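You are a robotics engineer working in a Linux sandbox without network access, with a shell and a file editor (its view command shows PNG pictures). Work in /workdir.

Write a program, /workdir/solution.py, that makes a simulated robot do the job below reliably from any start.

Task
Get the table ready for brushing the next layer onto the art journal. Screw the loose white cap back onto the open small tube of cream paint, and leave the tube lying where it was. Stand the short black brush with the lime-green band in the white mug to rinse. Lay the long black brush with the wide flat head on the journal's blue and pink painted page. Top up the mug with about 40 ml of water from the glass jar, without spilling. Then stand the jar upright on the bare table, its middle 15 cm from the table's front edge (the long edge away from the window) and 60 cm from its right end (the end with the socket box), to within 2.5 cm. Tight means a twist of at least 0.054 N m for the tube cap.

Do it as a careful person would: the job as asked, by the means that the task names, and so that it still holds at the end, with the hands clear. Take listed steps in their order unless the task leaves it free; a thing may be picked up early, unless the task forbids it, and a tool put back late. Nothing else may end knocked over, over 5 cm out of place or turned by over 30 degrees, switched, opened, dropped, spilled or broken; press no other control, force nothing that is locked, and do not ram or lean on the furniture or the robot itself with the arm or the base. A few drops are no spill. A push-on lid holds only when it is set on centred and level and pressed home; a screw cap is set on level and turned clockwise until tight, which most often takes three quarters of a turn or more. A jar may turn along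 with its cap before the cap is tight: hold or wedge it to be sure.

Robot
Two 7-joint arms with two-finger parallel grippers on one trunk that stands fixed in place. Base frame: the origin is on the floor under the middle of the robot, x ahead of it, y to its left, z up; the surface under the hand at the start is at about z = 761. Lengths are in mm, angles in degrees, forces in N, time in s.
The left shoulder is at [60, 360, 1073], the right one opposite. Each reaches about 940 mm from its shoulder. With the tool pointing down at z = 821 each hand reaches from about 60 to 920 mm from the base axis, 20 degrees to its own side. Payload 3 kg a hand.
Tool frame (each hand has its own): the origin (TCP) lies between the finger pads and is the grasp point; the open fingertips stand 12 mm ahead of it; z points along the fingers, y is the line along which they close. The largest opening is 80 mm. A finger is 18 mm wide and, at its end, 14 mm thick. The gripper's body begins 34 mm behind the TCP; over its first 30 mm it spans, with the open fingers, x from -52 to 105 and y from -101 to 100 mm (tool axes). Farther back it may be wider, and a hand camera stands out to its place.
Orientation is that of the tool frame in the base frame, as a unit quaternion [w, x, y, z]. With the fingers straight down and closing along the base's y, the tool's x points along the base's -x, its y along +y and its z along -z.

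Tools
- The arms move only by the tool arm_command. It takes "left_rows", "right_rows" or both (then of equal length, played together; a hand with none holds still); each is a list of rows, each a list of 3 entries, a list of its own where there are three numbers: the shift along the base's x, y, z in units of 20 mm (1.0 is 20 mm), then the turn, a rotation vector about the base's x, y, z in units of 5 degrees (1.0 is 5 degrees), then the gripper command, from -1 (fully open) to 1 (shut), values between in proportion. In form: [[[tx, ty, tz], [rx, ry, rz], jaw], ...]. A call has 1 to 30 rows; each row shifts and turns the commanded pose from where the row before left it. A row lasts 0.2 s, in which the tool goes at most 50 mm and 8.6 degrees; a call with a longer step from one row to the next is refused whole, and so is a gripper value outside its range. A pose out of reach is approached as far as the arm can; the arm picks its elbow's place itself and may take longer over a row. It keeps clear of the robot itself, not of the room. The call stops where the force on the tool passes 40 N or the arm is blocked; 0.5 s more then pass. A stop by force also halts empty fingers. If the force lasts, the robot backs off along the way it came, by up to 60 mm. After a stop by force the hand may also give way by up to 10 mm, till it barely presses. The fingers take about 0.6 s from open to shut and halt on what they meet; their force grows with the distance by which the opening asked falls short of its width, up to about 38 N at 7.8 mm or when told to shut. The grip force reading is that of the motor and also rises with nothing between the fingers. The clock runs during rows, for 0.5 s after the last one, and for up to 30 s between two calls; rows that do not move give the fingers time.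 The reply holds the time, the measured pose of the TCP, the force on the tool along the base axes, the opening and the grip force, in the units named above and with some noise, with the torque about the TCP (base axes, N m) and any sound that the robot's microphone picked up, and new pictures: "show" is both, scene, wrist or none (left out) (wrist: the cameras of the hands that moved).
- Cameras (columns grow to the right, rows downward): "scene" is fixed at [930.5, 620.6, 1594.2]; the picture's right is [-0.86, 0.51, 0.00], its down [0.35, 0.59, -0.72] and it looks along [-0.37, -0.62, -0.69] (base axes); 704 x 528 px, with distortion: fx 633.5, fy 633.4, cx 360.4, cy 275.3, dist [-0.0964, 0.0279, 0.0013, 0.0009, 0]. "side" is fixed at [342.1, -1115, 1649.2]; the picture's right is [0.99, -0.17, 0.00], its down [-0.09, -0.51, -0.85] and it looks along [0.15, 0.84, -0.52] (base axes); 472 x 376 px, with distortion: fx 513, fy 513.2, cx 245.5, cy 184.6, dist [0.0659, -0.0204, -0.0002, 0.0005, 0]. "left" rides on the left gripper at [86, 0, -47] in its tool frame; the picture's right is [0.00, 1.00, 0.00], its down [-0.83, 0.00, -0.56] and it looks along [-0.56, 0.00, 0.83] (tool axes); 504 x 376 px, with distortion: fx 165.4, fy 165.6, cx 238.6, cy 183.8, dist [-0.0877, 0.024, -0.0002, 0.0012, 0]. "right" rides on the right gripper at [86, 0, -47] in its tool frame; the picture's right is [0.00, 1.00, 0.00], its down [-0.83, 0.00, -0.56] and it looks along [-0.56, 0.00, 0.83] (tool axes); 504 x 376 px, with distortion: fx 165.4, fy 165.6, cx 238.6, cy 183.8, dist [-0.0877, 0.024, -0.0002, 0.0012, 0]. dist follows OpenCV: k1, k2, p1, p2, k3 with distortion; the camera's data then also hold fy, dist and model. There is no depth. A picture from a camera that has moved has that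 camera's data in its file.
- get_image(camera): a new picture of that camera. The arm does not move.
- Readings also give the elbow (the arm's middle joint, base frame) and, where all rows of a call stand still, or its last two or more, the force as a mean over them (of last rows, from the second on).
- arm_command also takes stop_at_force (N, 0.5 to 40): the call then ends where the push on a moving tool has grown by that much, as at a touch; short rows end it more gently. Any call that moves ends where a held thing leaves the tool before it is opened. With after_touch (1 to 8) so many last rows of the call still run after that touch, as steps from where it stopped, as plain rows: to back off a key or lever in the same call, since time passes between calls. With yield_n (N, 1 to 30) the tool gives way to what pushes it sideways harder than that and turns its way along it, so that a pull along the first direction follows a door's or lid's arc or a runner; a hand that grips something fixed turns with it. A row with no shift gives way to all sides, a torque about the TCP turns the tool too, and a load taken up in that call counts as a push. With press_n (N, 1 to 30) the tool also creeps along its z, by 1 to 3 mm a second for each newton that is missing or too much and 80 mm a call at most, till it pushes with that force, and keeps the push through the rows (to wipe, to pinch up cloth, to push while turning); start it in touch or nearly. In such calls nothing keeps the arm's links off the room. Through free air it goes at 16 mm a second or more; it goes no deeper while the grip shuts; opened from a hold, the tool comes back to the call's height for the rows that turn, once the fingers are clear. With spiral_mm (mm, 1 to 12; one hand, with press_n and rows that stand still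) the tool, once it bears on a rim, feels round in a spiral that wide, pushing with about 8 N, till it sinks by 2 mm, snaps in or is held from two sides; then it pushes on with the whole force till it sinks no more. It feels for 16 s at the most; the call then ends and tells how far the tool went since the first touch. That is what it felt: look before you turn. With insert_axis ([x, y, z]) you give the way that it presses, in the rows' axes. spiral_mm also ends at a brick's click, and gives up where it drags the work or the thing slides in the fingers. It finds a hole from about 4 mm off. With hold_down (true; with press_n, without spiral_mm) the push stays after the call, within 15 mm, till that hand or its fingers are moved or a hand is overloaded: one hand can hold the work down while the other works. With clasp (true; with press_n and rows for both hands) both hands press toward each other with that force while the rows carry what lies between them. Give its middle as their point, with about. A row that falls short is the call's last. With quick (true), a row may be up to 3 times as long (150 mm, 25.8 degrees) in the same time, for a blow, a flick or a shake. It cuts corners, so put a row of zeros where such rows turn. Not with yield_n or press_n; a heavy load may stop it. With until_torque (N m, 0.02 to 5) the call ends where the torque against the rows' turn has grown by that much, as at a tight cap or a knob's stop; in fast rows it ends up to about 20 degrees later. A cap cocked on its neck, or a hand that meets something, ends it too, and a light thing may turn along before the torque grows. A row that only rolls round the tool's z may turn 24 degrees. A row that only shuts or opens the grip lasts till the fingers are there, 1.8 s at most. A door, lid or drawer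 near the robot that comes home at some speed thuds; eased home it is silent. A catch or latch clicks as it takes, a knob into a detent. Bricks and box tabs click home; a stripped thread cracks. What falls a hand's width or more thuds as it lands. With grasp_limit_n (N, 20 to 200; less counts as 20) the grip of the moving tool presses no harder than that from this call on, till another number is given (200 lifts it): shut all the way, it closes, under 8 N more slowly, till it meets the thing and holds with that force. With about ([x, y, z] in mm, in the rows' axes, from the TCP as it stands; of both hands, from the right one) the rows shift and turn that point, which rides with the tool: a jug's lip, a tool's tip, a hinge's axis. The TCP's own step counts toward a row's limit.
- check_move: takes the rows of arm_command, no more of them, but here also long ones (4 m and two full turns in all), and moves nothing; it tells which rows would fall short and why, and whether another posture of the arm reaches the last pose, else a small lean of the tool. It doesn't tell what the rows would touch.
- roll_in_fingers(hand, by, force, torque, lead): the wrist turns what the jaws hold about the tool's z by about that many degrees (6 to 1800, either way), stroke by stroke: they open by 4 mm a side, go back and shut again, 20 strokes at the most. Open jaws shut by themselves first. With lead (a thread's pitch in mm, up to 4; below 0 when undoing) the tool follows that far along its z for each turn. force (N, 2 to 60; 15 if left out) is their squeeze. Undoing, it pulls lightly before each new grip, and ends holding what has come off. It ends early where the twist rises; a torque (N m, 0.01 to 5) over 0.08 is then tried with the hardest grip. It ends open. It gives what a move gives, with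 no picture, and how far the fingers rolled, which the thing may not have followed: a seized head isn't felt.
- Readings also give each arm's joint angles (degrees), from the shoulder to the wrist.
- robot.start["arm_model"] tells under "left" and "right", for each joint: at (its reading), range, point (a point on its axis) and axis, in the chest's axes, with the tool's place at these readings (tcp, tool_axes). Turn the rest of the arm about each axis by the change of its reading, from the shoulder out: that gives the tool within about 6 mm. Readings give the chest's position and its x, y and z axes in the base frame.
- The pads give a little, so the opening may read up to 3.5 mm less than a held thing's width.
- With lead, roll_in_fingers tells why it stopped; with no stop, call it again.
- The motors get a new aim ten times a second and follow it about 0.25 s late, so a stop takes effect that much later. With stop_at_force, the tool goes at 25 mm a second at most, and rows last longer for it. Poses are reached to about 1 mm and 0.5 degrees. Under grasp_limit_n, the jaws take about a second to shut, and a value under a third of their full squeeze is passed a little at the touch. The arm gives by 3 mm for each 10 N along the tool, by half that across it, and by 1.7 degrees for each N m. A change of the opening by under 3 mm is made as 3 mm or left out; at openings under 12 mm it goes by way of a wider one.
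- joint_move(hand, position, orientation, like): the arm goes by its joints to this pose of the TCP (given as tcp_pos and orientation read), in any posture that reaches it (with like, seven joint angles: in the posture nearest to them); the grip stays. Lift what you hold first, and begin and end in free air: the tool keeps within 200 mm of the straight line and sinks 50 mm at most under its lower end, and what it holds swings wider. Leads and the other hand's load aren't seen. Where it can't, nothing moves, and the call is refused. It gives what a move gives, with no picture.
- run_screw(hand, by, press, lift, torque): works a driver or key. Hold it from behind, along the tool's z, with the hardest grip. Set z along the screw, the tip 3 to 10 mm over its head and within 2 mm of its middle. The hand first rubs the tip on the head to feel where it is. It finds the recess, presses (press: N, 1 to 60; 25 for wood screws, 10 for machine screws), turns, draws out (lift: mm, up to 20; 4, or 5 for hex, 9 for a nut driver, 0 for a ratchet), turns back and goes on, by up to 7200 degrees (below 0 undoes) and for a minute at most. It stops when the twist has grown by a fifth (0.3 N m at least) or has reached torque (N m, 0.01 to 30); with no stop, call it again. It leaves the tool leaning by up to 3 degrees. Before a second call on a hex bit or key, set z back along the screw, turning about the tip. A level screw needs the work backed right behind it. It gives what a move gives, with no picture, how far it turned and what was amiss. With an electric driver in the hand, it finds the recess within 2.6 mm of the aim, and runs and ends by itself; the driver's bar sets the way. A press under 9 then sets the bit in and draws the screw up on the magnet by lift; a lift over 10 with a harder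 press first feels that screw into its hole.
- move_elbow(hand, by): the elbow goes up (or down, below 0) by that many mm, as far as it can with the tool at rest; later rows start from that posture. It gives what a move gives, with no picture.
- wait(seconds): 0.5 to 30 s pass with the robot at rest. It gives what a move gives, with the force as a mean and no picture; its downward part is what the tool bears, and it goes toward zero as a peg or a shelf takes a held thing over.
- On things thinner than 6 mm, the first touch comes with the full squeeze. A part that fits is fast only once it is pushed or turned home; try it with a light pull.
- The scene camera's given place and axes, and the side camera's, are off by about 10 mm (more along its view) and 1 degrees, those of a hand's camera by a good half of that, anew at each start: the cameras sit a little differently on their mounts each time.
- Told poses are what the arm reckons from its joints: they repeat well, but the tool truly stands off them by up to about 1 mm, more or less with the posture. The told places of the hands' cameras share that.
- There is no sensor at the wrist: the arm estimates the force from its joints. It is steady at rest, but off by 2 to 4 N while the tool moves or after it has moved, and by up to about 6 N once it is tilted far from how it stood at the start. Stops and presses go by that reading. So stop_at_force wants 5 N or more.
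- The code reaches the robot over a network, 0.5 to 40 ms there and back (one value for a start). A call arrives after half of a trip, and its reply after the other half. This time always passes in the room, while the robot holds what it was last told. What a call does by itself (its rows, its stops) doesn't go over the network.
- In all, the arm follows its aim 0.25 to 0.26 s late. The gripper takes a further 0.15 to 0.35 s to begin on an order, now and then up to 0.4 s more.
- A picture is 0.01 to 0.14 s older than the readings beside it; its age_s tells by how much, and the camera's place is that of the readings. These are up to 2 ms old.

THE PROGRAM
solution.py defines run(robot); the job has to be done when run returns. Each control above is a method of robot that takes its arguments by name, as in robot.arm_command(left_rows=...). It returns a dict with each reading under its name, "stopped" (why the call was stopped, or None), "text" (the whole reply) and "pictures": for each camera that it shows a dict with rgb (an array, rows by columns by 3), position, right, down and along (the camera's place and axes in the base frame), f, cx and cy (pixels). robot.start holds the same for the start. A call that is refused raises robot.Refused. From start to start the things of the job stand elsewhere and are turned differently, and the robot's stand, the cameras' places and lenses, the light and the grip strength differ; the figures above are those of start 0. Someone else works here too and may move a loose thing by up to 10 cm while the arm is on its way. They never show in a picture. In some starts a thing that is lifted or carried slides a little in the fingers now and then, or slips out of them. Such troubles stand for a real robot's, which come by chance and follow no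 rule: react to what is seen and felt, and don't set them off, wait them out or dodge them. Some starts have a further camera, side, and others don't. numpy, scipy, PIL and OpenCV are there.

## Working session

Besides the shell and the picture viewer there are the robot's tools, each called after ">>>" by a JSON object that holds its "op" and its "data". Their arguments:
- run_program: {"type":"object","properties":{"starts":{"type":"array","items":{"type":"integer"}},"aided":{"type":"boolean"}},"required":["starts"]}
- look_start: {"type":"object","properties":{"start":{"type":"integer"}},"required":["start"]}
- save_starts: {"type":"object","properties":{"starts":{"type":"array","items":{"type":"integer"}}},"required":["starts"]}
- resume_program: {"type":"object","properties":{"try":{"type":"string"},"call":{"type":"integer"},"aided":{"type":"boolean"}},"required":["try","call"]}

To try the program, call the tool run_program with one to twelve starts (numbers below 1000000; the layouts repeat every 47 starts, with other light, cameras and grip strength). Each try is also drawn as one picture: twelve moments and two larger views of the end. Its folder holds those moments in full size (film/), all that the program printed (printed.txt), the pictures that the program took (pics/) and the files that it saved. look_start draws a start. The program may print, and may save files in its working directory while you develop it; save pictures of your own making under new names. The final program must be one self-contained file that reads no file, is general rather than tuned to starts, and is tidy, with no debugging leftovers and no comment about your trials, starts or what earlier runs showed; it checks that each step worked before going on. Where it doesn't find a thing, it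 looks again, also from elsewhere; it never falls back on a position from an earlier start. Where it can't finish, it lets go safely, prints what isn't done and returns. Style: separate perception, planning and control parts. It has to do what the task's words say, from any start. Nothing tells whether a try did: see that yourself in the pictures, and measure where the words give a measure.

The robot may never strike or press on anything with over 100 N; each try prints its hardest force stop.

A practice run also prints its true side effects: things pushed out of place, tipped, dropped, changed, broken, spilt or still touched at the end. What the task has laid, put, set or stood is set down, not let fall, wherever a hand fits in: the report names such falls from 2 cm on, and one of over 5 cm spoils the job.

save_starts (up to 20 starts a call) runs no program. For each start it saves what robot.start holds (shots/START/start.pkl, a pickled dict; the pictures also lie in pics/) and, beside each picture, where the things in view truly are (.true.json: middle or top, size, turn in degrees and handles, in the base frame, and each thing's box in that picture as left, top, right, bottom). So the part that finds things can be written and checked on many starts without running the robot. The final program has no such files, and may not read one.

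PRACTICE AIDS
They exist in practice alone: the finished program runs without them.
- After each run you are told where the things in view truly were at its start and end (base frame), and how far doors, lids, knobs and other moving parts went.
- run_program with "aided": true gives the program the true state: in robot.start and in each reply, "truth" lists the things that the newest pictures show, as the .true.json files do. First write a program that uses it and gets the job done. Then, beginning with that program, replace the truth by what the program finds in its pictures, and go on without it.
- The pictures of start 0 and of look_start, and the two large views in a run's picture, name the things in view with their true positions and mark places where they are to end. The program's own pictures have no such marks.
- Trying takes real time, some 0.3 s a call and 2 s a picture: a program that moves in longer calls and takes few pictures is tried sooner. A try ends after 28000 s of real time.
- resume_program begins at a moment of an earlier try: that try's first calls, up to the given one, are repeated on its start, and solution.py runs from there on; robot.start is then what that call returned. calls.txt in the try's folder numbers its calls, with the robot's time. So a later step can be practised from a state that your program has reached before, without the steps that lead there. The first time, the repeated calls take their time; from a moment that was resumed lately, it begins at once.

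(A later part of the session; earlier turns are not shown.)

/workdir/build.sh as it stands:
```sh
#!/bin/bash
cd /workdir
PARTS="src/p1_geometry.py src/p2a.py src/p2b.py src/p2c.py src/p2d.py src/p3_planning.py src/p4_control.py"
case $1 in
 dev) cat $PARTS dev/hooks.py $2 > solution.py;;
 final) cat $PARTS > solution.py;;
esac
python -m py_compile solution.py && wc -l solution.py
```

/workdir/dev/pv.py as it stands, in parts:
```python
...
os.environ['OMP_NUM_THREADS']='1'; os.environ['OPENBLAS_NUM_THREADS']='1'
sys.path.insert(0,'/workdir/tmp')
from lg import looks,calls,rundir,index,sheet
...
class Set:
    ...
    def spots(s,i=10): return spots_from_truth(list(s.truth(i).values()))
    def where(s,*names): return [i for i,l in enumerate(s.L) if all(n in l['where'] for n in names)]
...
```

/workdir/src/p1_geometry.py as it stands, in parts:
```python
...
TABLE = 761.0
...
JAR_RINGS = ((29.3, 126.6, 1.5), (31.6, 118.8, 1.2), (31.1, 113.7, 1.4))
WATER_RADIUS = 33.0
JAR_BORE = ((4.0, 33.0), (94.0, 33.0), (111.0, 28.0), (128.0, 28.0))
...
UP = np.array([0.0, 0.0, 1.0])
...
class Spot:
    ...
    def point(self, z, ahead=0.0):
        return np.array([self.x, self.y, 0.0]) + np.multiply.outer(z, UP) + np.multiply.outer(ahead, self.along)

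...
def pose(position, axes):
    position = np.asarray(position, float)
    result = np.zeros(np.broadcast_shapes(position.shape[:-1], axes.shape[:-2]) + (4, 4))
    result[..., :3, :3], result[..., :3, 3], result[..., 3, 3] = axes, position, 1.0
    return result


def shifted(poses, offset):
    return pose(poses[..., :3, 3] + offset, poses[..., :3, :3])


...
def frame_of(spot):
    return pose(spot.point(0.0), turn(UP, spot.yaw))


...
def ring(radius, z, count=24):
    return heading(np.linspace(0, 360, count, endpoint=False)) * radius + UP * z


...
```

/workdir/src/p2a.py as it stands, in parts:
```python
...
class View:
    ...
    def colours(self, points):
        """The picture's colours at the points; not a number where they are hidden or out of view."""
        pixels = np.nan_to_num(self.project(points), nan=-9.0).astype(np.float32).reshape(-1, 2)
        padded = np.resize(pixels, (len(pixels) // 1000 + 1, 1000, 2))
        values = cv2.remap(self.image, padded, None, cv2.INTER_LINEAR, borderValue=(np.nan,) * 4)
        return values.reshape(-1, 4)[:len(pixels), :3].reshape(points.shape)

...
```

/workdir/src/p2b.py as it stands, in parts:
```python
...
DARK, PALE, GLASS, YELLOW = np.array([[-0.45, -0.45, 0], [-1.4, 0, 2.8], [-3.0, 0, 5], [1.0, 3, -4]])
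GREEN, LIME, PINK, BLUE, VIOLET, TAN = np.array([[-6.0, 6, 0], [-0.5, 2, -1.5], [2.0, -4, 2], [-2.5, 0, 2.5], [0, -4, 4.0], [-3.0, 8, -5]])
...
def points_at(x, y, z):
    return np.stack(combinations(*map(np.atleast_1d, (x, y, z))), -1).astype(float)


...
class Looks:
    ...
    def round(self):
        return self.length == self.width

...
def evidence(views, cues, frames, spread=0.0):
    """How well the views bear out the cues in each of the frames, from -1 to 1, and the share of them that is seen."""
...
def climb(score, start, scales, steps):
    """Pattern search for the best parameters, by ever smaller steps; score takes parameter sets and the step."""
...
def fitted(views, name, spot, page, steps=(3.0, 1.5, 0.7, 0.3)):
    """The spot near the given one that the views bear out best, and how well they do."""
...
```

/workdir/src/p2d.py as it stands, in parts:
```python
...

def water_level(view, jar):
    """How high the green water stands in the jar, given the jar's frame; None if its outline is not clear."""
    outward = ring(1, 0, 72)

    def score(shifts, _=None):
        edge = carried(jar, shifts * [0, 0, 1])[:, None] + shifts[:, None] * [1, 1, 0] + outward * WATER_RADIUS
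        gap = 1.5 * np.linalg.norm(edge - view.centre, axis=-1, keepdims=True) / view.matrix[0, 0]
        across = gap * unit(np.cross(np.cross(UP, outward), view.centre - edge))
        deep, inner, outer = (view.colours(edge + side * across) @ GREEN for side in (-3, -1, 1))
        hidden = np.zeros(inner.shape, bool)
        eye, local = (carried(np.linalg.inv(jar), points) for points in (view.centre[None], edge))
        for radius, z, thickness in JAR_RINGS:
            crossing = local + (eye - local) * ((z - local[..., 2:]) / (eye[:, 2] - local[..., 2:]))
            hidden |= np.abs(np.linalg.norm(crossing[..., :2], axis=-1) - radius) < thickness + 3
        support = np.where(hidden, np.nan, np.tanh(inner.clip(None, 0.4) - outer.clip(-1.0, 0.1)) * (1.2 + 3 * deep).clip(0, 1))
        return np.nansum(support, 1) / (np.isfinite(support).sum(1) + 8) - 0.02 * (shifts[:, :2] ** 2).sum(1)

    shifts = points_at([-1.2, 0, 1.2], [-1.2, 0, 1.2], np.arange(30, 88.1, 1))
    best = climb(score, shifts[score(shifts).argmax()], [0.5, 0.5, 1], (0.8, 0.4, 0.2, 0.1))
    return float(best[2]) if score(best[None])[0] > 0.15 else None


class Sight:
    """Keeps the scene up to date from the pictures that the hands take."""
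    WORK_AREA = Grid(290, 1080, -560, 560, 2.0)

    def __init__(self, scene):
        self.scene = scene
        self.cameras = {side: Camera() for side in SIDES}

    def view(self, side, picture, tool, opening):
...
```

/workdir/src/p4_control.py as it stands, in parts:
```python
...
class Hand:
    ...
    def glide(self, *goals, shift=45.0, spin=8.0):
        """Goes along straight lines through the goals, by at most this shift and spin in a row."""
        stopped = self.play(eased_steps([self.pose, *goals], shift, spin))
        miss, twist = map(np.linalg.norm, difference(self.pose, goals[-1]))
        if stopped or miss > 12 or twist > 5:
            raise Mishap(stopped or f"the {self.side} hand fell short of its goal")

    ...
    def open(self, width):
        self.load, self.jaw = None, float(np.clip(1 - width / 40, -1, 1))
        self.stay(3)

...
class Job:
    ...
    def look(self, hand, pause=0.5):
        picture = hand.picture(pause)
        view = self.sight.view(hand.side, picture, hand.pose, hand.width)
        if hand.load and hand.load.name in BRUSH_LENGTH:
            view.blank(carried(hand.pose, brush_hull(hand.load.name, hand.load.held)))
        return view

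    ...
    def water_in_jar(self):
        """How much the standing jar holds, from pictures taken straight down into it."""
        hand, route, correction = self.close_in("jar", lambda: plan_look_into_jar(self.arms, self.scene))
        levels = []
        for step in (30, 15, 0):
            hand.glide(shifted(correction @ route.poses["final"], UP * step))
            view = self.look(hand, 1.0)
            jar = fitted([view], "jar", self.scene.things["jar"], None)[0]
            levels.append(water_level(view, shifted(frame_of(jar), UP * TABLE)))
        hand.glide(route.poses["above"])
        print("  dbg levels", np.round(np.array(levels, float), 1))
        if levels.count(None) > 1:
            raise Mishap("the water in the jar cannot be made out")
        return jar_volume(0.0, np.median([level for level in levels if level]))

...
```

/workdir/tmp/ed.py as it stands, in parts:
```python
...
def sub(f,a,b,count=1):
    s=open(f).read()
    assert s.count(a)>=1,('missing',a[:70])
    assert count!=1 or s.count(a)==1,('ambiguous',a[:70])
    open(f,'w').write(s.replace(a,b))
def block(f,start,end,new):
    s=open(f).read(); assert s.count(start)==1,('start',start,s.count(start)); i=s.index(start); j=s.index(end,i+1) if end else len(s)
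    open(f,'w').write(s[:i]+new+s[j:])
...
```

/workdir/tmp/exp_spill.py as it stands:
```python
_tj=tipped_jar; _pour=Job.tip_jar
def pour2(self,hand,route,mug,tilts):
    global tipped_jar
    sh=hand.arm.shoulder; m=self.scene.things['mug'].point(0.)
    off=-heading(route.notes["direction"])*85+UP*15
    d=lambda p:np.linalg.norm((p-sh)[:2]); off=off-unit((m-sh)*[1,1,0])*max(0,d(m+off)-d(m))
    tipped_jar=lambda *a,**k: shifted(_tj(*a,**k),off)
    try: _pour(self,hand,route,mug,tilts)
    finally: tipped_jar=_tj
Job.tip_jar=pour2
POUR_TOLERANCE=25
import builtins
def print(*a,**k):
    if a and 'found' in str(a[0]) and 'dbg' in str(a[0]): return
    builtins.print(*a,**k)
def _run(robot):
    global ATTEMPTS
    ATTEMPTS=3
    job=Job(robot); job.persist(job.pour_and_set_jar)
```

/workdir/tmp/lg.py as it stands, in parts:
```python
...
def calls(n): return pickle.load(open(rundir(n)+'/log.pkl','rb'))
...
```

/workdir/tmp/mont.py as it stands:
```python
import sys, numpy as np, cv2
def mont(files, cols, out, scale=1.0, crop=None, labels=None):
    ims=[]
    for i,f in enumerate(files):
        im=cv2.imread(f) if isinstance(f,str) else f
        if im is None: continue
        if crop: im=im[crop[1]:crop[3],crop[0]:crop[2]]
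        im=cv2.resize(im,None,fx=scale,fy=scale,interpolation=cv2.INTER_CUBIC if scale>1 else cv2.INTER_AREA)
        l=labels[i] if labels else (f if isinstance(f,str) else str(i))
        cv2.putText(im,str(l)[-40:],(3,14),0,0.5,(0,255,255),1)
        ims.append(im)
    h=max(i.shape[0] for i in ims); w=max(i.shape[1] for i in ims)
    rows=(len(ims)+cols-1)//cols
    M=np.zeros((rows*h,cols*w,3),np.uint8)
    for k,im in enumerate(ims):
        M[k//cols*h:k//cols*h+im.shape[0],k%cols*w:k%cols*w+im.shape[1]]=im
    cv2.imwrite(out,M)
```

```bash
cd /workdir; cat tmp/ed.py; cat > /tmp/e.py <<'EOF'
import sys; sys.path.insert(0,'/workdir/tmp')
from ed import *
block('/workdir/src/p2d.py','def water_level(view, jar):','class Sight:','''def water_level(view, spot):
    """How high the water stands in the jar, seen from above; None if its outline is not clear.

    The jar's rings tell how far off it is. The green colour gives the outline roughly, and its dark edge exactly.
    """
    def rings(shifts, spread):
        return evidence([view], glass_ring_cues, pose(spot.point(TABLE) + shifts, np.eye(3)), spread)[0]

    def outline(shifts, tone, pixels):
        outward = ring(1, 0, 90)
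        edge = base + shifts[:, None] + outward * WATER_RADIUS
        gap = outward * pixels * np.linalg.norm(edge - view.centre, axis=-1, keepdims=True) / view.matrix[0, 0]
        return np.nan_to_num(np.tanh((view.colours(edge - gap) - view.colours(edge + gap)) @ tone)).mean(1)

    base = spot.point(TABLE) + climb(rings, np.zeros(3), [1, 1, 1], (1.0, 0.5, 0.25, 0.12))
    shifts = points_at([-1, 0, 1], [-1, 0, 1], np.arange(25, 88.1, 1))
    rough = shifts[outline(shifts, GREEN, 1.5).argmax()]
    shifts = rough + points_at(np.arange(-1, 1.1, 0.5), np.arange(-1, 1.1, 0.5), np.arange(-4, 4.1, 0.5))
    best = climb(lambda shifts, _: outline(shifts, 5 * DARK, 0.6), shifts[outline(shifts, 5 * DARK, 0.6).argmax()], [0.5, 0.5, 1], (0.4, 0.2, 0.1))
    return float(best[2]) if outline(best[None], GREEN, 1.5)[0] > 0.2 else None


''')
sub('/workdir/src/p1_geometry.py','WATER_RADIUS = 33.0','WATER_RADIUS = 32.8')
sub(C,'''        for step in (30, 15, 0):
            hand.glide(shifted(correction @ route.poses["final"], UP * step))
            view = self.look(hand, 1.0)
            jar = fitted([view], "jar", self.scene.things["jar"], None)[0]
            levels.append(water_level(view, shifted(frame_of(jar), UP * TABLE)))
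''','''        for step in (10, 5, 0):
            hand.glide(shifted(correction @ route.poses["final"], UP * step))
            view = self.look(hand, 1.0)
            levels.append(water_level(view, fitted([view], "jar", self.scene.things["jar"], None)[0]))
''')
EOF
python /tmp/e.py; cat > tmp/t34.py <<'EOF'
import sys; sys.path.insert(0,'/workdir/dev')
from pv import *
warnings.simplefilter('ignore')
for r in sys.argv[1:]:
    S=Set(r)
    idx=[i for i in S.where('water_in_jar') if 'close_in' not in S.L[i]['where']]
    z=[]
    for i in idx:
      v=S.view(i); sp=S.spots(i)['jar']
      z.append(water_level(v,fitted([v],'jar',sp,None)[0]))
    z=np.array(z,float).reshape(-1,3); print(r,z.round(1).tolist(),-np.diff(z[:,2])*3.42)
EOF
python tmp/t34.py 28_0 28_11 28_49 28_50 28_53 28_55
```

```text
import sys
def sub(f,a,b,count=1):
    s=open(f).read()
    assert s.count(a)>=1,('missing',a[:70])
    assert count!=1 or s.count(a)==1,('ambiguous',a[:70])
    open(f,'w').write(s.replace(a,b))
def block(f,start,end,new):
    s=open(f).read(); assert s.count(start)==1,('start',start,s.count(start)); i=s.index(start); j=s.index(end,i+1) if end else len(s)
    open(f,'w').write(s[:i]+new+s[j:])
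G,V,P,C=['/workdir/src/'+n for n in('p1_geometry.py','p2_perception.py','p3_planning.py','p4_control.py')]
28_0 [[59.9, 59.3, 57.7], [56.3, 56.9, 57.5], [46.6, 46.5, 47.3]] [ 0.68 34.88]
28_11 [[67.4, 65.1, 65.1], [53.2, 54.4, 54.6]] [35.91]
28_49 [[59.9, 60.0, 59.8], [49.6, 49.2, 48.8]] [37.62]
28_50 [[58.9, 58.1, 56.6], [46.9, 46.2, 45.9]] [36.59]
28_53 [[61.7, 62.1, 59.7], [61.8, 61.7, 59.6], [47.9, 51.1, 48.5]] [ 0.34 37.96]
28_55 [[58.0, 56.1, 54.9], [47.5, 47.8, 46.9]] [27.36]
```

```bash
cd /workdir; ./build.sh dev tmp/exp_spill.py; cat dev/hooks.py
```

```text
2233 solution.py


# ---- development hooks
import pickle,sys,time,traceback
TRUTH={}; SHOTS=[]; JOB=[]; NCALL=[0]; LOG=[]
WATCH=('small cream paint tube','lime-banded brush','wide flat brush','rinsing mug','water jar','art journal','cap')
class Spy:
    def __init__(s,robot):
        s.r=robot; s.start=robot.start; s.Refused=robot.Refused; s.note(robot.start)
    def note(s,r):
        for t in r.get('truth') or []:
            n=t['name']
            if n=='tube cap': n='cap' if 33<max(t['size'])<40 and min(t['size'])>17 and sorted(t['size'])[1]>33 else 'othercap'
            o=TRUTH.get(n)
            if o and n in WATCH and JOB and np.linalg.norm(np.subtract(o['centre'],t['centre']))>12:
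                d=[np.round(h.pose[:3,3]-o['centre']) for h in JOB[0].hands.values()]
                if all(np.linalg.norm(x)>30 or h.jaw<1 for x,h in zip(d,JOB[0].hands.values())) and all(h.jaw<1 for h in JOB[0].hands.values()): print('  MOVED',n,o['centre'],o['yaw'],'->',t['centre'],t['yaw'],'call',NCALL[0],'hands',*d)
            TRUTH[n]=t
    def __getattr__(s,n):
        f=getattr(s.r,n)
        def g(**k):
            NCALL[0]+=1; r=f(**k); s.note(r)
            LOG.append((NCALL[0],n,k,{a:b for a,b in r.items() if a not in('pictures',)}))
            for l in r['text'].split('\n'):
                if any(w in l for w in('sound','hear','thud','click','crack')): print('  SOUND',NCALL[0],l[:150])
            if r.get('stopped') and 'stop_at_force' not in k: print('  STOP',NCALL[0],n,r['stopped'])
            if n=='get_image':
                fr=sys._getframe(); names=[]
                while fr: names.append(fr.f_code.co_name); fr=fr.f_back
                names=[x for x in names if x not in('g','picture','look','<listcomp>','<lambda>')]
                h=JOB[0].hands.get(k['camera'])
                SHOTS.append(dict(call=NCALL[0],side=k['camera'],pic=r['pictures'][k['camera']],truth=r.get('truth'),where=names[:names.index('run')][::-1] if 'run' in names else names,
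                    poses={a:b.pose for a,b in JOB[0].hands.items()},pose=h.pose if h else None,width=h.width if h else None,t=JOB[0].hands['left'].readings['t'],things=dict((a,(b.x,b.y,b.yaw)) for a,b in JOB[0].scene.things.items())))
            return r
        return g
_init=Job.__init__
def _i(self,robot): _init(self,robot); JOB.append(self)
Job.__init__=_i
_run=run
def run(robot):
    t0=time.process_time()
    try: _run(Spy(robot))
    except Exception: traceback.print_exc(limit=-3,file=sys.stdout)
    finally:
        pickle.dump(SHOTS,open('looks.pkl','wb')); pickle.dump(LOG,open('log.pkl','wb')); print('cpu',round(time.process_time()-t0))
```

>>> {"op": "run_program", "data": {"starts": [0,58,96,97,100,102], "aided": true}}

```text
start 0: the program ran to its end; ended at 407 s after 243 calls; force stops 0; side effects: spilled 38 ml or g; something was spilt; picture: runs/029_start0/film.png
truly, at the start (base frame, mm): small cream paint tube middle [430.0, 180.0, 772.0], turned -90.0 degrees; lime-banded brush middle [638.0, 29.0, 766.0], turned 1.0 degrees; rinsing mug middle [902.0, 108.0, 810.0], turned -10.0 degrees; wide flat brush middle [841.0, -218.0, 767.0], turned 156.0 degrees; art journal middle [667.0, 122.0, 766.0], turned -89.0 degrees; water jar middle [872.0, -33.0, 825.0], turned 26.0 degrees; table front top [345.0, 100.0, 760.0], turned -90.0 degrees; heat tool switch middle [736.0, -371.0, 816.0], slid to 0.0 (shut 0.0, open 12.0); wide flat brush bristles middle [736.0, -171.0, 766.0], turned to 0.1 degrees (shut -45.0, open 45.0); heat tool middle [742.0, -371.0, 786.0], turned 2.0 degrees; red paint dab middle [663.0, -71.0, 765.0], slid to -0.0 (shut 0.0, open 1.0); pink paint dab middle [636.0, -71.0, 765.0], slid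 to -0.0 (shut 0.0, open 1.0); peach paint dab middle [615.0, -68.0, 765.0], slid to -0.0 (shut 0.0, open 1.0); paint palette middle [659.0, -56.0, 762.0], turned -92.0 degrees; cream paint dab middle [589.0, -62.0, 765.0], slid to -0.0 (shut 0.0, open 1.0); clip lever middle [670.0, 201.0, 777.0], turned to -1.5 degrees (shut -31.0, open 30.0)
truly, at the end (base frame, mm): small cream paint tube middle [430.0, 180.0, 772.0], turned -90.0 degrees; lime-banded brush middle [638.0, 29.0, 766.0], turned 1.0 degrees; rinsing mug middle [902.0, 108.0, 810.0], turned -10.0 degrees; wide flat brush middle [841.0, -218.0, 767.0], turned 156.0 degrees; art journal middle [667.0, 122.0, 766.0], turned -89.0 degrees; water jar middle [371.0, -147.0, 824.0], turned -12.0 degrees; table front top [345.0, 100.0, 760.0], turned -90.0 degrees; cream paint dab middle [589.0, -62.0, 765.0], slid to -0.0 (shut 0.0, open 1.0); peach paint dab middle [615.0, -68.0, 765.0], slid to -0.0 (shut 0.0, open 1.0); tube cap middle [400.0, 40.0, 769.0], turned -90.0 degrees; pink paint dab middle [636.0, -71.0, 765.0], slid to -0.0 (shut 0.0, open 1.0); red paint dab middle [663.0, -71.0, 765.0], slid to -0.0 (shut 0.0, open 1.0); paint palette middle [659.0, -56.0, 762.0], turned -92.0 degrees; wide flat brush bristles middle [736.0, -171.0, 766.0], turned to 0.1 degrees (shut -45.0, open 45.0); heat tool switch middle [736.0, -371.0, 816.0], slid to 0.0 (shut 0.0, open 12.0); heat tool middle [742.0, -371.0, 786.0], turned 2.0 degrees
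truly, parts that move: heat tool switch slides from 0 (shut) to 12 (open) mm: 0 at the start, 0 to 0 on the way, 0 at the end; wide flat brush bristles turns from -45 (shut) to 45 (open) degrees: 0.1 at the start, 0.1 to 0.1 on the way, 0.1 at the end; red paint dab slides from 0 (shut) to 1 (open) mm: -0 at the start, -0 to -0 on the way, -0 at the end; pink paint dab slides from 0 (shut) to 1 (open) mm: -0 at the start, -0 to -0 on the way, -0 at the end; peach paint dab slides from 0 (shut) to 1 (open) mm: -0 at the start, -0 to -0 on the way, -0 at the end; cream paint dab slides from 0 (shut) to 1 (open) mm: -0 at the start, -0 to -0 on the way, -0 at the end; clip lever turns from -31 (shut) to 30 (open) degrees: -1.5 at the start, -31 to -1.5 on the way, -1.5 at the end; painted page turns from 0 (shut) to 180 (open) degrees: -0 at the start, -0 to -0 on the way, -0 at the end
  dbg levels [58.9 58.3 57.6]
  dbg owed 40.0 186.7 0.0
  dbg pour right 37.4 [0.9 0.5 0.3]
trouble: the arm could not make the pour
  dbg levels [56.4 56.3 56.8]
  dbg owed 33.2 179.9 0.0
  dbg pour left 37.2 [-0.3  1.5  0.5]
  dbg levels [45.1 45.9 46.3]
  dbg owed -2.4 144.2 0.0
cpu 71

start 58: the program ran to its end; ended at 191 s after 131 calls; force stops 0; side effects: spilled 43 ml or g; something was spilt; picture: runs/029_start58/film.png
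truly, at the start (base frame, mm): small cream paint tube middle [430.0, 80.0, 772.0], turned -90.0 degrees; lime-banded brush middle [866.0, -156.0, 766.0], turned -175.0 degrees; rinsing mug middle [915.0, -24.0, 810.0], turned -179.0 degrees; wide flat brush middle [624.0, -295.0, 767.0], turned 23.0 degrees; art journal middle [667.0, 22.0, 766.0], turned -89.0 degrees; water jar middle [818.0, -267.0, 825.0], turned 16.0 degrees; table front top [345.0, 0.0, 760.0], turned -90.0 degrees; heat tool switch middle [736.0, -471.0, 816.0], slid to 0.0 (shut 0.0, open 12.0); heat tool middle [742.0, -470.0, 786.0], turned 2.0 degrees; wide flat brush bristles middle [730.0, -251.0, 766.0], turned to 0.1 degrees (shut -45.0, open 45.0); peach paint dab middle [615.0, -168.0, 765.0], slid to -0.0 (shut 0.0, open 1.0); cream paint dab middle [589.0, -162.0, 765.0], slid to -0.0 (shut 0.0, open 1.0); pink paint dab middle [636.0, -171.0, 765.0], slid to -0.0 (shut 0.0, open 1.0); red paint dab middle [663.0, -171.0, 765.0], slid to -0.0 (shut 0.0, open 1.0); paint palette middle [659.0, -156.0, 762.0], turned -92.0 degrees; pink grid ruler middle [524.0, 129.0, 762.0], turned -91.0 degrees
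truly, at the end (base frame, mm): small cream paint tube middle [430.0, 80.0, 772.0], turned -90.0 degrees; lime-banded brush middle [866.0, -156.0, 766.0], turned -175.0 degrees; rinsing mug middle [915.0, -24.0, 810.0], turned -179.0 degrees; wide flat brush middle [624.0, -295.0, 767.0], turned 23.0 degrees; art journal middle [667.0, 22.0, 766.0], turned -89.0 degrees; water jar middle [374.0, -254.0, 824.0], turned -49.0 degrees; table front top [345.0, 0.0, 760.0], turned -90.0 degrees; tube cap middle [400.0, -60.0, 769.0], turned -90.0 degrees; cream paint dab middle [589.0, -162.0, 765.0], slid to -0.0 (shut 0.0, open 1.0); peach paint dab middle [615.0, -168.0, 765.0], slid to -0.0 (shut 0.0, open 1.0); pink paint dab middle [636.0, -171.0, 765.0], slid to -0.0 (shut 0.0, open 1.0); red paint dab middle [663.0, -171.0, 765.0], slid to -0.0 (shut 0.0, open 1.0); paint palette middle [659.0, -156.0, 762.0], turned -92.0 degrees; wide flat brush bristles middle [730.0, -251.0, 766.0], turned to 0.1 degrees (shut -45.0, open 45.0); painted page middle [667.0, 23.0, 771.0], turned to -0.0 degrees (shut 0.0, open 180.0); lime-banded brush bristles middle [780.0, -163.0, 765.0], turned to 0.1 degrees (shut -45.0, open 45.0)
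truly, parts that move: heat tool switch slides from 0 (shut) to 12 (open) mm: 0 at the start, 0 to 0 on the way, 0 at the end; wide flat brush bristles turns from -45 (shut) to 45 (open) degrees: 0.1 at the start, 0.1 to 0.1 on the way, 0.1 at the end; peach paint dab slides from 0 (shut) to 1 (open) mm: -0 at the start, -0 to -0 on the way, -0 at the end; cream paint dab slides from 0 (shut) to 1 (open) mm: -0 at the start, -0 to -0 on the way, -0 at the end; pink paint dab slides from 0 (shut) to 1 (open) mm: -0 at the start, -0 to -0 on the way, -0 at the end; red paint dab slides from 0 (shut) to 1 (open) mm: -0 at the start, -0 to -0 on the way, -0 at the end; clip lever turns from -31 (shut) to 30 (open) degrees: -1.5 at the start, -31 to -1.5 on the way, -1.5 at the end; painted page turns from 0 (shut) to 180 (open) degrees: -0 at the start, -0 to -0 on the way, -0 at the end
  dbg levels [62.  61.1 61.2]
  dbg owed 40.0 195.1 0.0
  dbg pour right 25.9 [-0.7 -0.2  1.2]
  dbg levels [47.5 47.4 47.6]
  dbg owed -5.8 149.3 0.0
cpu 26

start 96: the program ran to its end; ended at 210 s after 130 calls; force stops 0; side effects: spilled 40 ml or g; something was spilt; picture: runs/029_start96/film.png
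truly, at the start (base frame, mm): small cream paint tube middle [430.0, 130.0, 772.0], turned -90.0 degrees; lime-banded brush middle [638.0, -21.0, 766.0], turned 1.0 degrees; rinsing mug middle [874.0, -20.0, 810.0], turned -89.0 degrees; wide flat brush middle [534.0, -259.0, 767.0], turned 52.0 degrees; art journal middle [667.0, 72.0, 766.0], turned -89.0 degrees; water jar middle [689.0, -269.0, 825.0], turned 54.0 degrees; table front top [345.0, 50.0, 760.0], turned -90.0 degrees; pink grid ruler middle [524.0, 179.0, 762.0], turned -91.0 degrees; clip lever middle [670.0, 151.0, 777.0], turned to -1.5 degrees (shut -31.0, open 30.0); wide flat brush bristles middle [606.0, -169.0, 766.0], turned to 0.1 degrees (shut -45.0, open 45.0); bulldog clip middle [669.0, 160.0, 769.0], turned -89.0 degrees; painted page middle [667.0, 72.0, 771.0], turned to -0.0 degrees (shut 0.0, open 180.0); cream paint dab middle [589.0, -112.0, 765.0], slid to -0.0 (shut 0.0, open 1.0); large pink paint tube middle [682.0, 237.0, 774.0], turned -82.0 degrees; peach paint dab middle [615.0, -118.0, 765.0], slid to -0.0 (shut 0.0, open 1.0); pink paint dab middle [636.0, -121.0, 765.0], slid to -0.0 (shut 0.0, open 1.0)
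truly, at the end (base frame, mm): small cream paint tube middle [430.0, 130.0, 772.0], turned -90.0 degrees; lime-banded brush middle [638.0, -21.0, 766.0], turned 1.0 degrees; rinsing mug middle [874.0, -20.0, 810.0], turned -89.0 degrees; wide flat brush middle [534.0, -259.0, 767.0], turned 52.0 degrees; art journal middle [667.0, 72.0, 766.0], turned -89.0 degrees; water jar middle [372.0, -195.0, 824.0], turned 49.0 degrees; table front top [345.0, 50.0, 760.0], turned -90.0 degrees; wide flat brush bristles middle [606.0, -169.0, 766.0], turned to 0.1 degrees (shut -45.0, open 45.0); cream paint dab middle [589.0, -112.0, 765.0], slid to -0.0 (shut 0.0, open 1.0); tube cap middle [400.0, -10.0, 769.0], turned -90.0 degrees; peach paint dab middle [615.0, -118.0, 765.0], slid to -0.0 (shut 0.0, open 1.0); pink paint dab middle [636.0, -121.0, 765.0], slid to -0.0 (shut 0.0, open 1.0); red paint dab middle [663.0, -121.0, 765.0], slid to -0.0 (shut 0.0, open 1.0); paint palette middle [659.0, -106.0, 762.0], turned -92.0 degrees; lime-banded brush bristles middle [725.0, -19.0, 765.0], turned to 0.1 degrees (shut -45.0, open 45.0); heat tool switch middle [736.0, -421.0, 816.0], slid to 0.0 (shut 0.0, open 12.0)
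truly, parts that move: clip lever turns from -31 (shut) to 30 (open) degrees: -1.5 at the start, -1.5 to -1.5 on the way, -1.5 at the end; wide flat brush bristles turns from -45 (shut) to 45 (open) degrees: 0.1 at the start, 0.1 to 0.1 on the way, 0.1 at the end; painted page turns from 0 (shut) to 180 (open) degrees: -0 at the start, -0 to -0 on the way, -0 at the end; cream paint dab slides from 0 (shut) to 1 (open) mm: -0 at the start, -0 to -0 on the way, -0 at the end; peach paint dab slides from 0 (shut) to 1 (open) mm: -0 at the start, -0 to -0 on the way, -0 at the end; pink paint dab slides from 0 (shut) to 1 (open) mm: -0 at the start, -0 to -0 on the way, -0 at the end; lime-banded brush bristles turns from -45 (shut) to 45 (open) degrees: 0.1 at the start, 0.1 to 0.1 on the way, 0.1 at the end; red paint dab slides from 0 (shut) to 1 (open) mm: -0 at the start, -0 to -0 on the way, -0 at the end
  dbg levels [58.8 60.  60.4]
  dbg owed 40.0 191.8 0.0
  dbg pour left 42.4 [1.9 0.  0.5]
  dbg levels [48.3 47.  48.6]
  dbg owed -0.7 151.0 0.0
cpu 40

start 97: the program ran to its end; ended at 198 s after 131 calls; force stops 0; side effects: spilled 38 ml or g; something was spilt; picture: runs/029_start97/film.png
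truly, at the start (base frame, mm): small cream paint tube middle [430.0, 180.0, 772.0], turned -90.0 degrees; lime-banded brush middle [791.0, -189.0, 766.0], turned 97.0 degrees; rinsing mug middle [911.0, 21.0, 810.0], turned -87.0 degrees; wide flat brush middle [613.0, -136.0, 767.0], turned 6.0 degrees; art journal middle [667.0, 122.0, 766.0], turned -89.0 degrees; water jar middle [908.0, -140.0, 825.0], turned 104.0 degrees; table front top [345.0, 100.0, 760.0], turned -90.0 degrees; heat tool switch middle [736.0, -371.0, 816.0], slid to 0.0 (shut 0.0, open 12.0); heat tool middle [742.0, -371.0, 786.0], turned 2.0 degrees; wide flat brush bristles middle [727.0, -123.0, 766.0], turned to 0.1 degrees (shut -45.0, open 45.0); pink paint dab middle [636.0, -71.0, 765.0], slid to -0.0 (shut 0.0, open 1.0); red paint dab middle [663.0, -71.0, 765.0], slid to -0.0 (shut 0.0, open 1.0); pink grid ruler middle [524.0, 229.0, 762.0], turned -91.0 degrees; peach paint dab middle [615.0, -68.0, 765.0], slid to -0.0 (shut 0.0, open 1.0); cream paint dab middle [589.0, -62.0, 765.0], slid to -0.0 (shut 0.0, open 1.0); lime-banded brush bristles middle [781.0, -103.0, 765.0], turned to 0.1 degrees (shut -45.0, open 45.0)
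truly, at the end (base frame, mm): small cream paint tube middle [430.0, 180.0, 772.0], turned -90.0 degrees; lime-banded brush middle [791.0, -189.0, 766.0], turned 97.0 degrees; rinsing mug middle [911.0, 21.0, 810.0], turned -87.0 degrees; wide flat brush middle [613.0, -136.0, 767.0], turned 6.0 degrees; art journal middle [667.0, 122.0, 766.0], turned -89.0 degrees; water jar middle [372.0, -149.0, 824.0], turned -169.0 degrees; table front top [345.0, 100.0, 760.0], turned -90.0 degrees; cream paint dab middle [589.0, -62.0, 765.0], slid to -0.0 (shut 0.0, open 1.0); peach paint dab middle [615.0, -68.0, 765.0], slid to -0.0 (shut 0.0, open 1.0); tube cap middle [400.0, 40.0, 769.0], turned -90.0 degrees; pink paint dab middle [636.0, -71.0, 765.0], slid to -0.0 (shut 0.0, open 1.0); red paint dab middle [663.0, -71.0, 765.0], slid to -0.0 (shut 0.0, open 1.0); paint palette middle [659.0, -56.0, 762.0], turned -92.0 degrees; wide flat brush bristles middle [727.0, -123.0, 766.0], turned to 0.1 degrees (shut -45.0, open 45.0); heat tool switch middle [736.0, -371.0, 816.0], slid to 0.0 (shut 0.0, open 12.0); heat tool middle [742.0, -371.0, 786.0], turned 2.0 degrees
truly, parts that move: heat tool switch slides from 0 (shut) to 12 (open) mm: 0 at the start, 0 to 0 on the way, 0 at the end; wide flat brush bristles turns from -45 (shut) to 45 (open) degrees: 0.1 at the start, 0.1 to 0.1 on the way, 0.1 at the end; pink paint dab slides from 0 (shut) to 1 (open) mm: -0 at the start, -0 to -0 on the way, -0 at the end; red paint dab slides from 0 (shut) to 1 (open) mm: -0 at the start, -0 to -0 on the way, -0 at the end; peach paint dab slides from 0 (shut) to 1 (open) mm: -0 at the start, -0 to -0 on the way, -0 at the end; cream paint dab slides from 0 (shut) to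 1 (open) mm: -0 at the start, -0 to -0 on the way, -0 at the end; lime-banded brush bristles turns from -45 (shut) to 45 (open) degrees: 0.1 at the start, 0.1 to 0.1 on the way, 0.1 at the end; clip lever turns from -31 (shut) to 30 (open) degrees: -1.5 at the start, -31 to -1.5 on the way, -31 at the end
  dbg levels [72.3 71.7 69.7]
  dbg owed 40.0 230.8 0.0
  dbg pour right 31.6 [0.6 0.7 0. ]
  dbg levels [58.3 58.4 57.6]
  dbg owed -4.1 186.7 0.0
cpu 33

start 100: the program ran to its end; ended at 201 s after 130 calls; force stops 0; side effects: spilled 38 ml or g; something was spilt; picture: runs/029_start100/film.png
truly, at the start (base frame, mm): small cream paint tube middle [480.0, 80.0, 772.0], turned -90.0 degrees; lime-banded brush middle [688.0, -71.0, 766.0], turned 1.0 degrees; rinsing mug middle [883.0, -95.0, 810.0], turned -100.0 degrees; wide flat brush middle [916.0, -289.0, 767.0], turned -173.0 degrees; art journal middle [717.0, 22.0, 766.0], turned -89.0 degrees; water jar middle [673.0, -259.0, 825.0], turned -121.0 degrees; table front top [395.0, 0.0, 760.0], turned -90.0 degrees; pink grid ruler middle [574.0, 129.0, 762.0], turned -91.0 degrees; clip lever middle [720.0, 101.0, 777.0], turned to -1.5 degrees (shut -31.0, open 30.0); large pink paint tube middle [732.0, 187.0, 774.0], turned -82.0 degrees; ribbon offcut middle [623.0, 271.0, 762.0], its own corners [[605.0, 288.0, 762.0], [628.0, 250.0, 762.0], [641.0, 255.0, 762.0], [618.0, 293.0, 762.0]], 100% lying open; bulldog clip middle [719.0, 110.0, 769.0], turned -89.0 degrees; large peach paint tube middle [736.0, 240.0, 774.0], turned -90.0 degrees
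truly, at the end (base frame, mm): small cream paint tube middle [480.0, 80.0, 772.0], turned -90.0 degrees; lime-banded brush middle [688.0, -71.0, 766.0], turned 1.0 degrees; rinsing mug middle [883.0, -95.0, 810.0], turned -100.0 degrees; wide flat brush middle [916.0, -289.0, 767.0], turned -173.0 degrees; art journal middle [717.0, 22.0, 766.0], turned -89.0 degrees; water jar middle [423.0, -244.0, 824.0], turned -126.0 degrees; table front top [395.0, 0.0, 760.0], turned -90.0 degrees; tube cap middle [450.0, -60.0, 769.0], turned -90.0 degrees; cream paint dab middle [639.0, -162.0, 765.0], slid to -0.0 (shut 0.0, open 1.0); peach paint dab middle [665.0, -168.0, 765.0], slid to -0.0 (shut 0.0, open 1.0); pink paint dab middle [686.0, -171.0, 765.0], slid to -0.0 (shut 0.0, open 1.0); red paint dab middle [713.0, -171.0, 765.0], slid to -0.0 (shut 0.0, open 1.0); paint palette middle [709.0, -156.0, 762.0], turned -92.0 degrees; lime-banded brush bristles middle [775.0, -69.0, 765.0], turned to 0.1 degrees (shut -45.0, open 45.0); painted page middle [717.0, 23.0, 771.0], turned to -0.0 degrees (shut 0.0, open 180.0); wide flat brush bristles middle [802.0, -303.0, 766.0], turned to 0.1 degrees (shut -45.0, open 45.0)
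truly, parts that move: clip lever turns from -31 (shut) to 30 (open) degrees: -1.5 at the start, -1.5 to -1.5 on the way, -1.5 at the end; painted page turns from 0 (shut) to 180 (open) degrees: -0 at the start, -0 to -0 on the way, -0 at the end; cream paint dab slides from 0 (shut) to 1 (open) mm: -0 at the start, -0 to -0 on the way, -0 at the end; peach paint dab slides from 0 (shut) to 1 (open) mm: -0 at the start, -0 to -0 on the way, -0 at the end; pink paint dab slides from 0 (shut) to 1 (open) mm: -0 at the start, -0 to -0 on the way, -0 at the end; red paint dab slides from 0 (shut) to 1 (open) mm: -0 at the start, -0 to -0 on the way, -0 at the end; heat tool switch slides from 0 (shut) to 12 (open) mm: 0 at the start, 0 to 0 on the way, 0 at the end; wide flat brush bristles turns from -45 (shut) to 45 (open) degrees: 0.1 at the start, 0.1 to 0.1 on the way, 0.1 at the end
  dbg levels [62.  61.5 61.3]
  dbg owed 40.0 196.8 0.0
  dbg pour left 29.3 [ 1.5 -0.6 -0.3]
  dbg levels [49.1 49.4 49.3]
  dbg owed -2.4 154.4 0.0
cpu 33

start 102: the program ran to its end; ended at 195 s after 131 calls; force stops 0; side effects: spilled 35 ml or g; something was spilt; picture: runs/029_start102/film.png
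truly, at the start (base frame, mm): small cream paint tube middle [430.0, 130.0, 772.0], turned -90.0 degrees; lime-banded brush middle [709.0, -34.0, 766.0], turned 2.0 degrees; rinsing mug middle [894.0, -96.0, 810.0], turned 19.0 degrees; wide flat brush middle [615.0, -257.0, 767.0], turned -21.0 degrees; art journal middle [667.0, 72.0, 766.0], turned -89.0 degrees; water jar middle [772.0, -284.0, 825.0], turned 96.0 degrees; table front top [345.0, 50.0, 760.0], turned -90.0 degrees; clip lever middle [670.0, 151.0, 777.0], turned to -1.5 degrees (shut -31.0, open 30.0); painted page middle [667.0, 73.0, 771.0], turned to -0.0 degrees (shut 0.0, open 180.0); bulldog clip middle [669.0, 160.0, 769.0], turned -89.0 degrees; pink grid ruler middle [524.0, 179.0, 762.0], turned -91.0 degrees; heat tool switch middle [736.0, -421.0, 816.0], slid to 0.0 (shut 0.0, open 12.0); large pink paint tube middle [682.0, 237.0, 774.0], turned -82.0 degrees; tube cap middle [743.0, 208.0, 779.0], turned 100.0 degrees; large peach paint tube middle [686.0, 290.0, 774.0], turned -90.0 degrees; nozzle cap middle [774.0, 251.0, 783.0], turned -82.0 degrees
truly, at the end (base frame, mm): small cream paint tube middle [430.0, 130.0, 772.0], turned -90.0 degrees; lime-banded brush middle [709.0, -34.0, 766.0], turned 2.0 degrees; rinsing mug middle [894.0, -96.0, 810.0], turned 19.0 degrees; wide flat brush middle [615.0, -257.0, 767.0], turned -21.0 degrees; art journal middle [667.0, 72.0, 766.0], turned -89.0 degrees; water jar middle [373.0, -200.0, 824.0], turned -163.0 degrees; table front top [345.0, 50.0, 760.0], turned -90.0 degrees; cream paint dab middle [589.0, -112.0, 765.0], slid to -0.0 (shut 0.0, open 1.0); tube cap middle [400.0, -10.0, 769.0], turned -90.0 degrees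; peach paint dab middle [615.0, -118.0, 765.0], slid to -0.0 (shut 0.0, open 1.0); pink paint dab middle [636.0, -121.0, 765.0], slid to -0.0 (shut 0.0, open 1.0); red paint dab middle [663.0, -121.0, 765.0], slid to -0.0 (shut 0.0, open 1.0); paint palette middle [659.0, -106.0, 762.0], turned -92.0 degrees; wide flat brush bristles middle [723.0, -297.0, 766.0], turned to 0.1 degrees (shut -45.0, open 45.0); heat tool switch middle [736.0, -421.0, 816.0], slid to 0.0 (shut 0.0, open 12.0); painted page middle [667.0, 73.0, 771.0], turned to -0.0 degrees (shut 0.0, open 180.0)
truly, parts that move: clip lever turns from -31 (shut) to 30 (open) degrees: -1.5 at the start, -31 to -1.5 on the way, -31 at the end; painted page turns from 0 (shut) to 180 (open) degrees: -0 at the start, -0 to -0 on the way, -0 at the end; heat tool switch slides from 0 (shut) to 12 (open) mm: 0 at the start, 0 to 0 on the way, 0 at the end; lime-banded brush bristles turns from -45 (shut) to 45 (open) degrees: 0.1 at the start, 0.1 to 0.1 on the way, 0.1 at the end; cream paint dab slides from 0 (shut) to 1 (open) mm: -0 at the start, -0 to -0 on the way, -0 at the end; peach paint dab slides from 0 (shut) to 1 (open) mm: -0 at the start, -0 to -0 on the way, -0 at the end; pink paint dab slides from 0 (shut) to 1 (open) mm: -0 at the start, -0 to -0 on the way, -0 at the end; red paint dab slides from 0 (shut) to 1 (open) mm: -0 at the start, -0 to -0 on the way, -0 at the end
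  dbg levels [71.1 70.3 70. ]
  dbg owed 40.0 227.4 0.0
  dbg pour right 35.6 [ 0.4  1.8 -0.4]
  dbg levels [60.5 59.5 59.4]
  dbg owed 2.7 190.1 0.2
cpu 29
```

```bash
cd /workdir; cat > tmp/t35.py <<'EOF'
import sys; sys.path.insert(0,'/workdir/tmp')
from lg import *
import numpy as np
for r in sys.argv[1:]:
    last=None
    for c,n,k,rep in calls(r):
        for t in rep.get('truth') or []:
            if t['name']=='clip lever':
                s=str({a:b for a,b in t.items() if a not in('name','size','box')})
                if s!=last: print(r,c,rep['t'],s[:200],np.round(rep['left_tcp_pos']),np.round(rep['right_tcp_pos']))
                last=s
EOF
python tmp/t35.py 29_97 29_102 29_0 29_58; python - <<'EOF'
import sys; sys.path.insert(0,'/workdir/tmp')
from lg import *
L=calls('29_0')
for i,(c,n,k,r) in enumerate(L):
    if n=='check_move':
        print(c,r['text'][:900]); print(L[i-1][3].get('right_joint angles'), L[i+1][1], L[i+1][3]['stopped'], len(list(L[i+1][2].values())[0]))
EOF
```

```text
29_97 1 2.2 {'centre': [670.0, 201.0, 777.0], 'moves': 'turns', 'axis': [-1.0, -0.02, 0.0], 'pivot': [670.0, 206.0, 770.0], 'now': -1.5, 'shut_open': [-31.0, 30.0]} [ 466.  220. 1157.] [ 349. -530. 1111.]
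29_97 50 85.2 {'centre': [1034.0, 2.0, 773.0], 'moves': 'turns', 'axis': [-0.87, -0.5, 0.0], 'pivot': [1030.0, 8.0, 769.0], 'now': -31.0, 'shut_open': [-31.0, 30.0]} [ 350.  530. 1111.] [ 840. -121.  997.]
29_102 1 1.8 {'centre': [670.0, 151.0, 777.0], 'moves': 'turns', 'axis': [-1.0, -0.02, 0.0], 'pivot': [670.0, 156.0, 770.0], 'now': -1.5, 'shut_open': [-31.0, 30.0]} [ 592.  118. 1154.] [ 350. -530. 1111.]
29_102 85 133.9 {'centre': [1034.0, -48.0, 773.0], 'moves': 'turns', 'axis': [-0.87, -0.5, 0.0], 'pivot': [1030.0, -42.0, 769.0], 'now': -31.0, 'shut_open': [-31.0, 30.0]} [ 350.  530. 1111.] [ 897. -236.  878.]
29_0 1 3.0 {'centre': [670.0, 201.0, 777.0], 'moves': 'turns', 'axis': [-1.0, -0.02, 0.0], 'pivot': [670.0, 206.0, 770.0], 'now': -1.5, 'shut_open': [-31.0, 30.0]} [ 595.  264. 1181.] [ 350. -530. 1111.]
29_0 51 97.0 {'centre': [1034.0, 2.0, 773.0], 'moves': 'turns', 'axis': [-0.87, -0.5, 0.0], 'pivot': [1030.0, 8.0, 769.0], 'now': -31.0, 'shut_open': [-31.0, 30.0]} [807.  -1. 996.] [ 350. -530. 1111.]
29_0 67 118.8 {'centre': [670.0, 201.0, 777.0], 'moves': 'turns', 'axis': [-1.0, -0.02, 0.0], 'pivot': [670.0, 206.0, 770.0], 'now': -1.5, 'shut_open': [-31.0, 30.0]} [ 690.   56. 1091.] [ 350. -530. 1111.]
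29_0 79 136.1 {'centre': [1034.0, 2.0, 773.0], 'moves': 'turns', 'axis': [-0.87, -0.5, 0.0], 'pivot': [1030.0, 8.0, 769.0], 'now': -31.0, 'shut_open': [-31.0, 30.0]} [ 350.  530. 1111.] [825. -35. 856.]
29_0 113 191.6 {'centre': [670.0, 201.0, 777.0], 'moves': 'turns', 'axis': [-1.0, -0.02, 0.0], 'pivot': [670.0, 206.0, 770.0], 'now': -1.5, 'shut_open': [-31.0, 30.0]} [ 411.  250. 1091.] [ 350. -531. 1111.]
29_58 2 3.0 {'centre': [670.0, 101.0, 777.0], 'moves': 'turns', 'axis': [-1.0, -0.02, 0.0], 'pivot': [670.0, 106.0, 770.0], 'now': -1.5, 'shut_open': [-31.0, 30.0]} [ 409.  250. 1091.] [ 350. -530. 1111.]
29_58 50 85.0 {'centre': [1034.0, -98.0, 773.0], 'moves': 'turns', 'axis': [-0.87, -0.5, 0.0], 'pivot': [1030.0, -92.0, 769.0], 'now': -31.0, 'shut_open': [-31.0, 30.0]} [ 350.  530. 1111.] [ 810. -196.  996.]
29_58 85 130.2 {'centre': [670.0, 101.0, 777.0], 'moves': 'turns', 'axis': [-1.0, -0.02, 0.0], 'pivot': [670.0, 106.0, 770.0], 'now': -1.5, 'shut_open': [-31.0, 30.0]} [ 350.  530. 1111.] [835.  89. 879.]
94 right hand would fall short: row 1, 2, 3 (row 1: the arm is stretched; short by 3.0 mm and 4.0 degrees; another posture of the arm reaches the last pose)
None arm_command None 15
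205 every row is in reach
None arm_command None 12
```

```bash
cd /workdir; sed -i 's/^WATER_RADIUS = 32.8/WATER_RADIUS = 32.9/' src/p1_geometry.py; cat >> dev/hooks.py <<'EOF'
import builtins
def print(*a,**k):
    with open('dbg.txt','a') as f: builtins.print(NCALL[0],*a,file=f)
    if not (a and 'dbg' in str(a[0])) or 'owed' in str(a[0]) or 'moved' in str(a[0]): builtins.print(*a,**k)
EOF
./build.sh dev
```

```text
2218 solution.py
```

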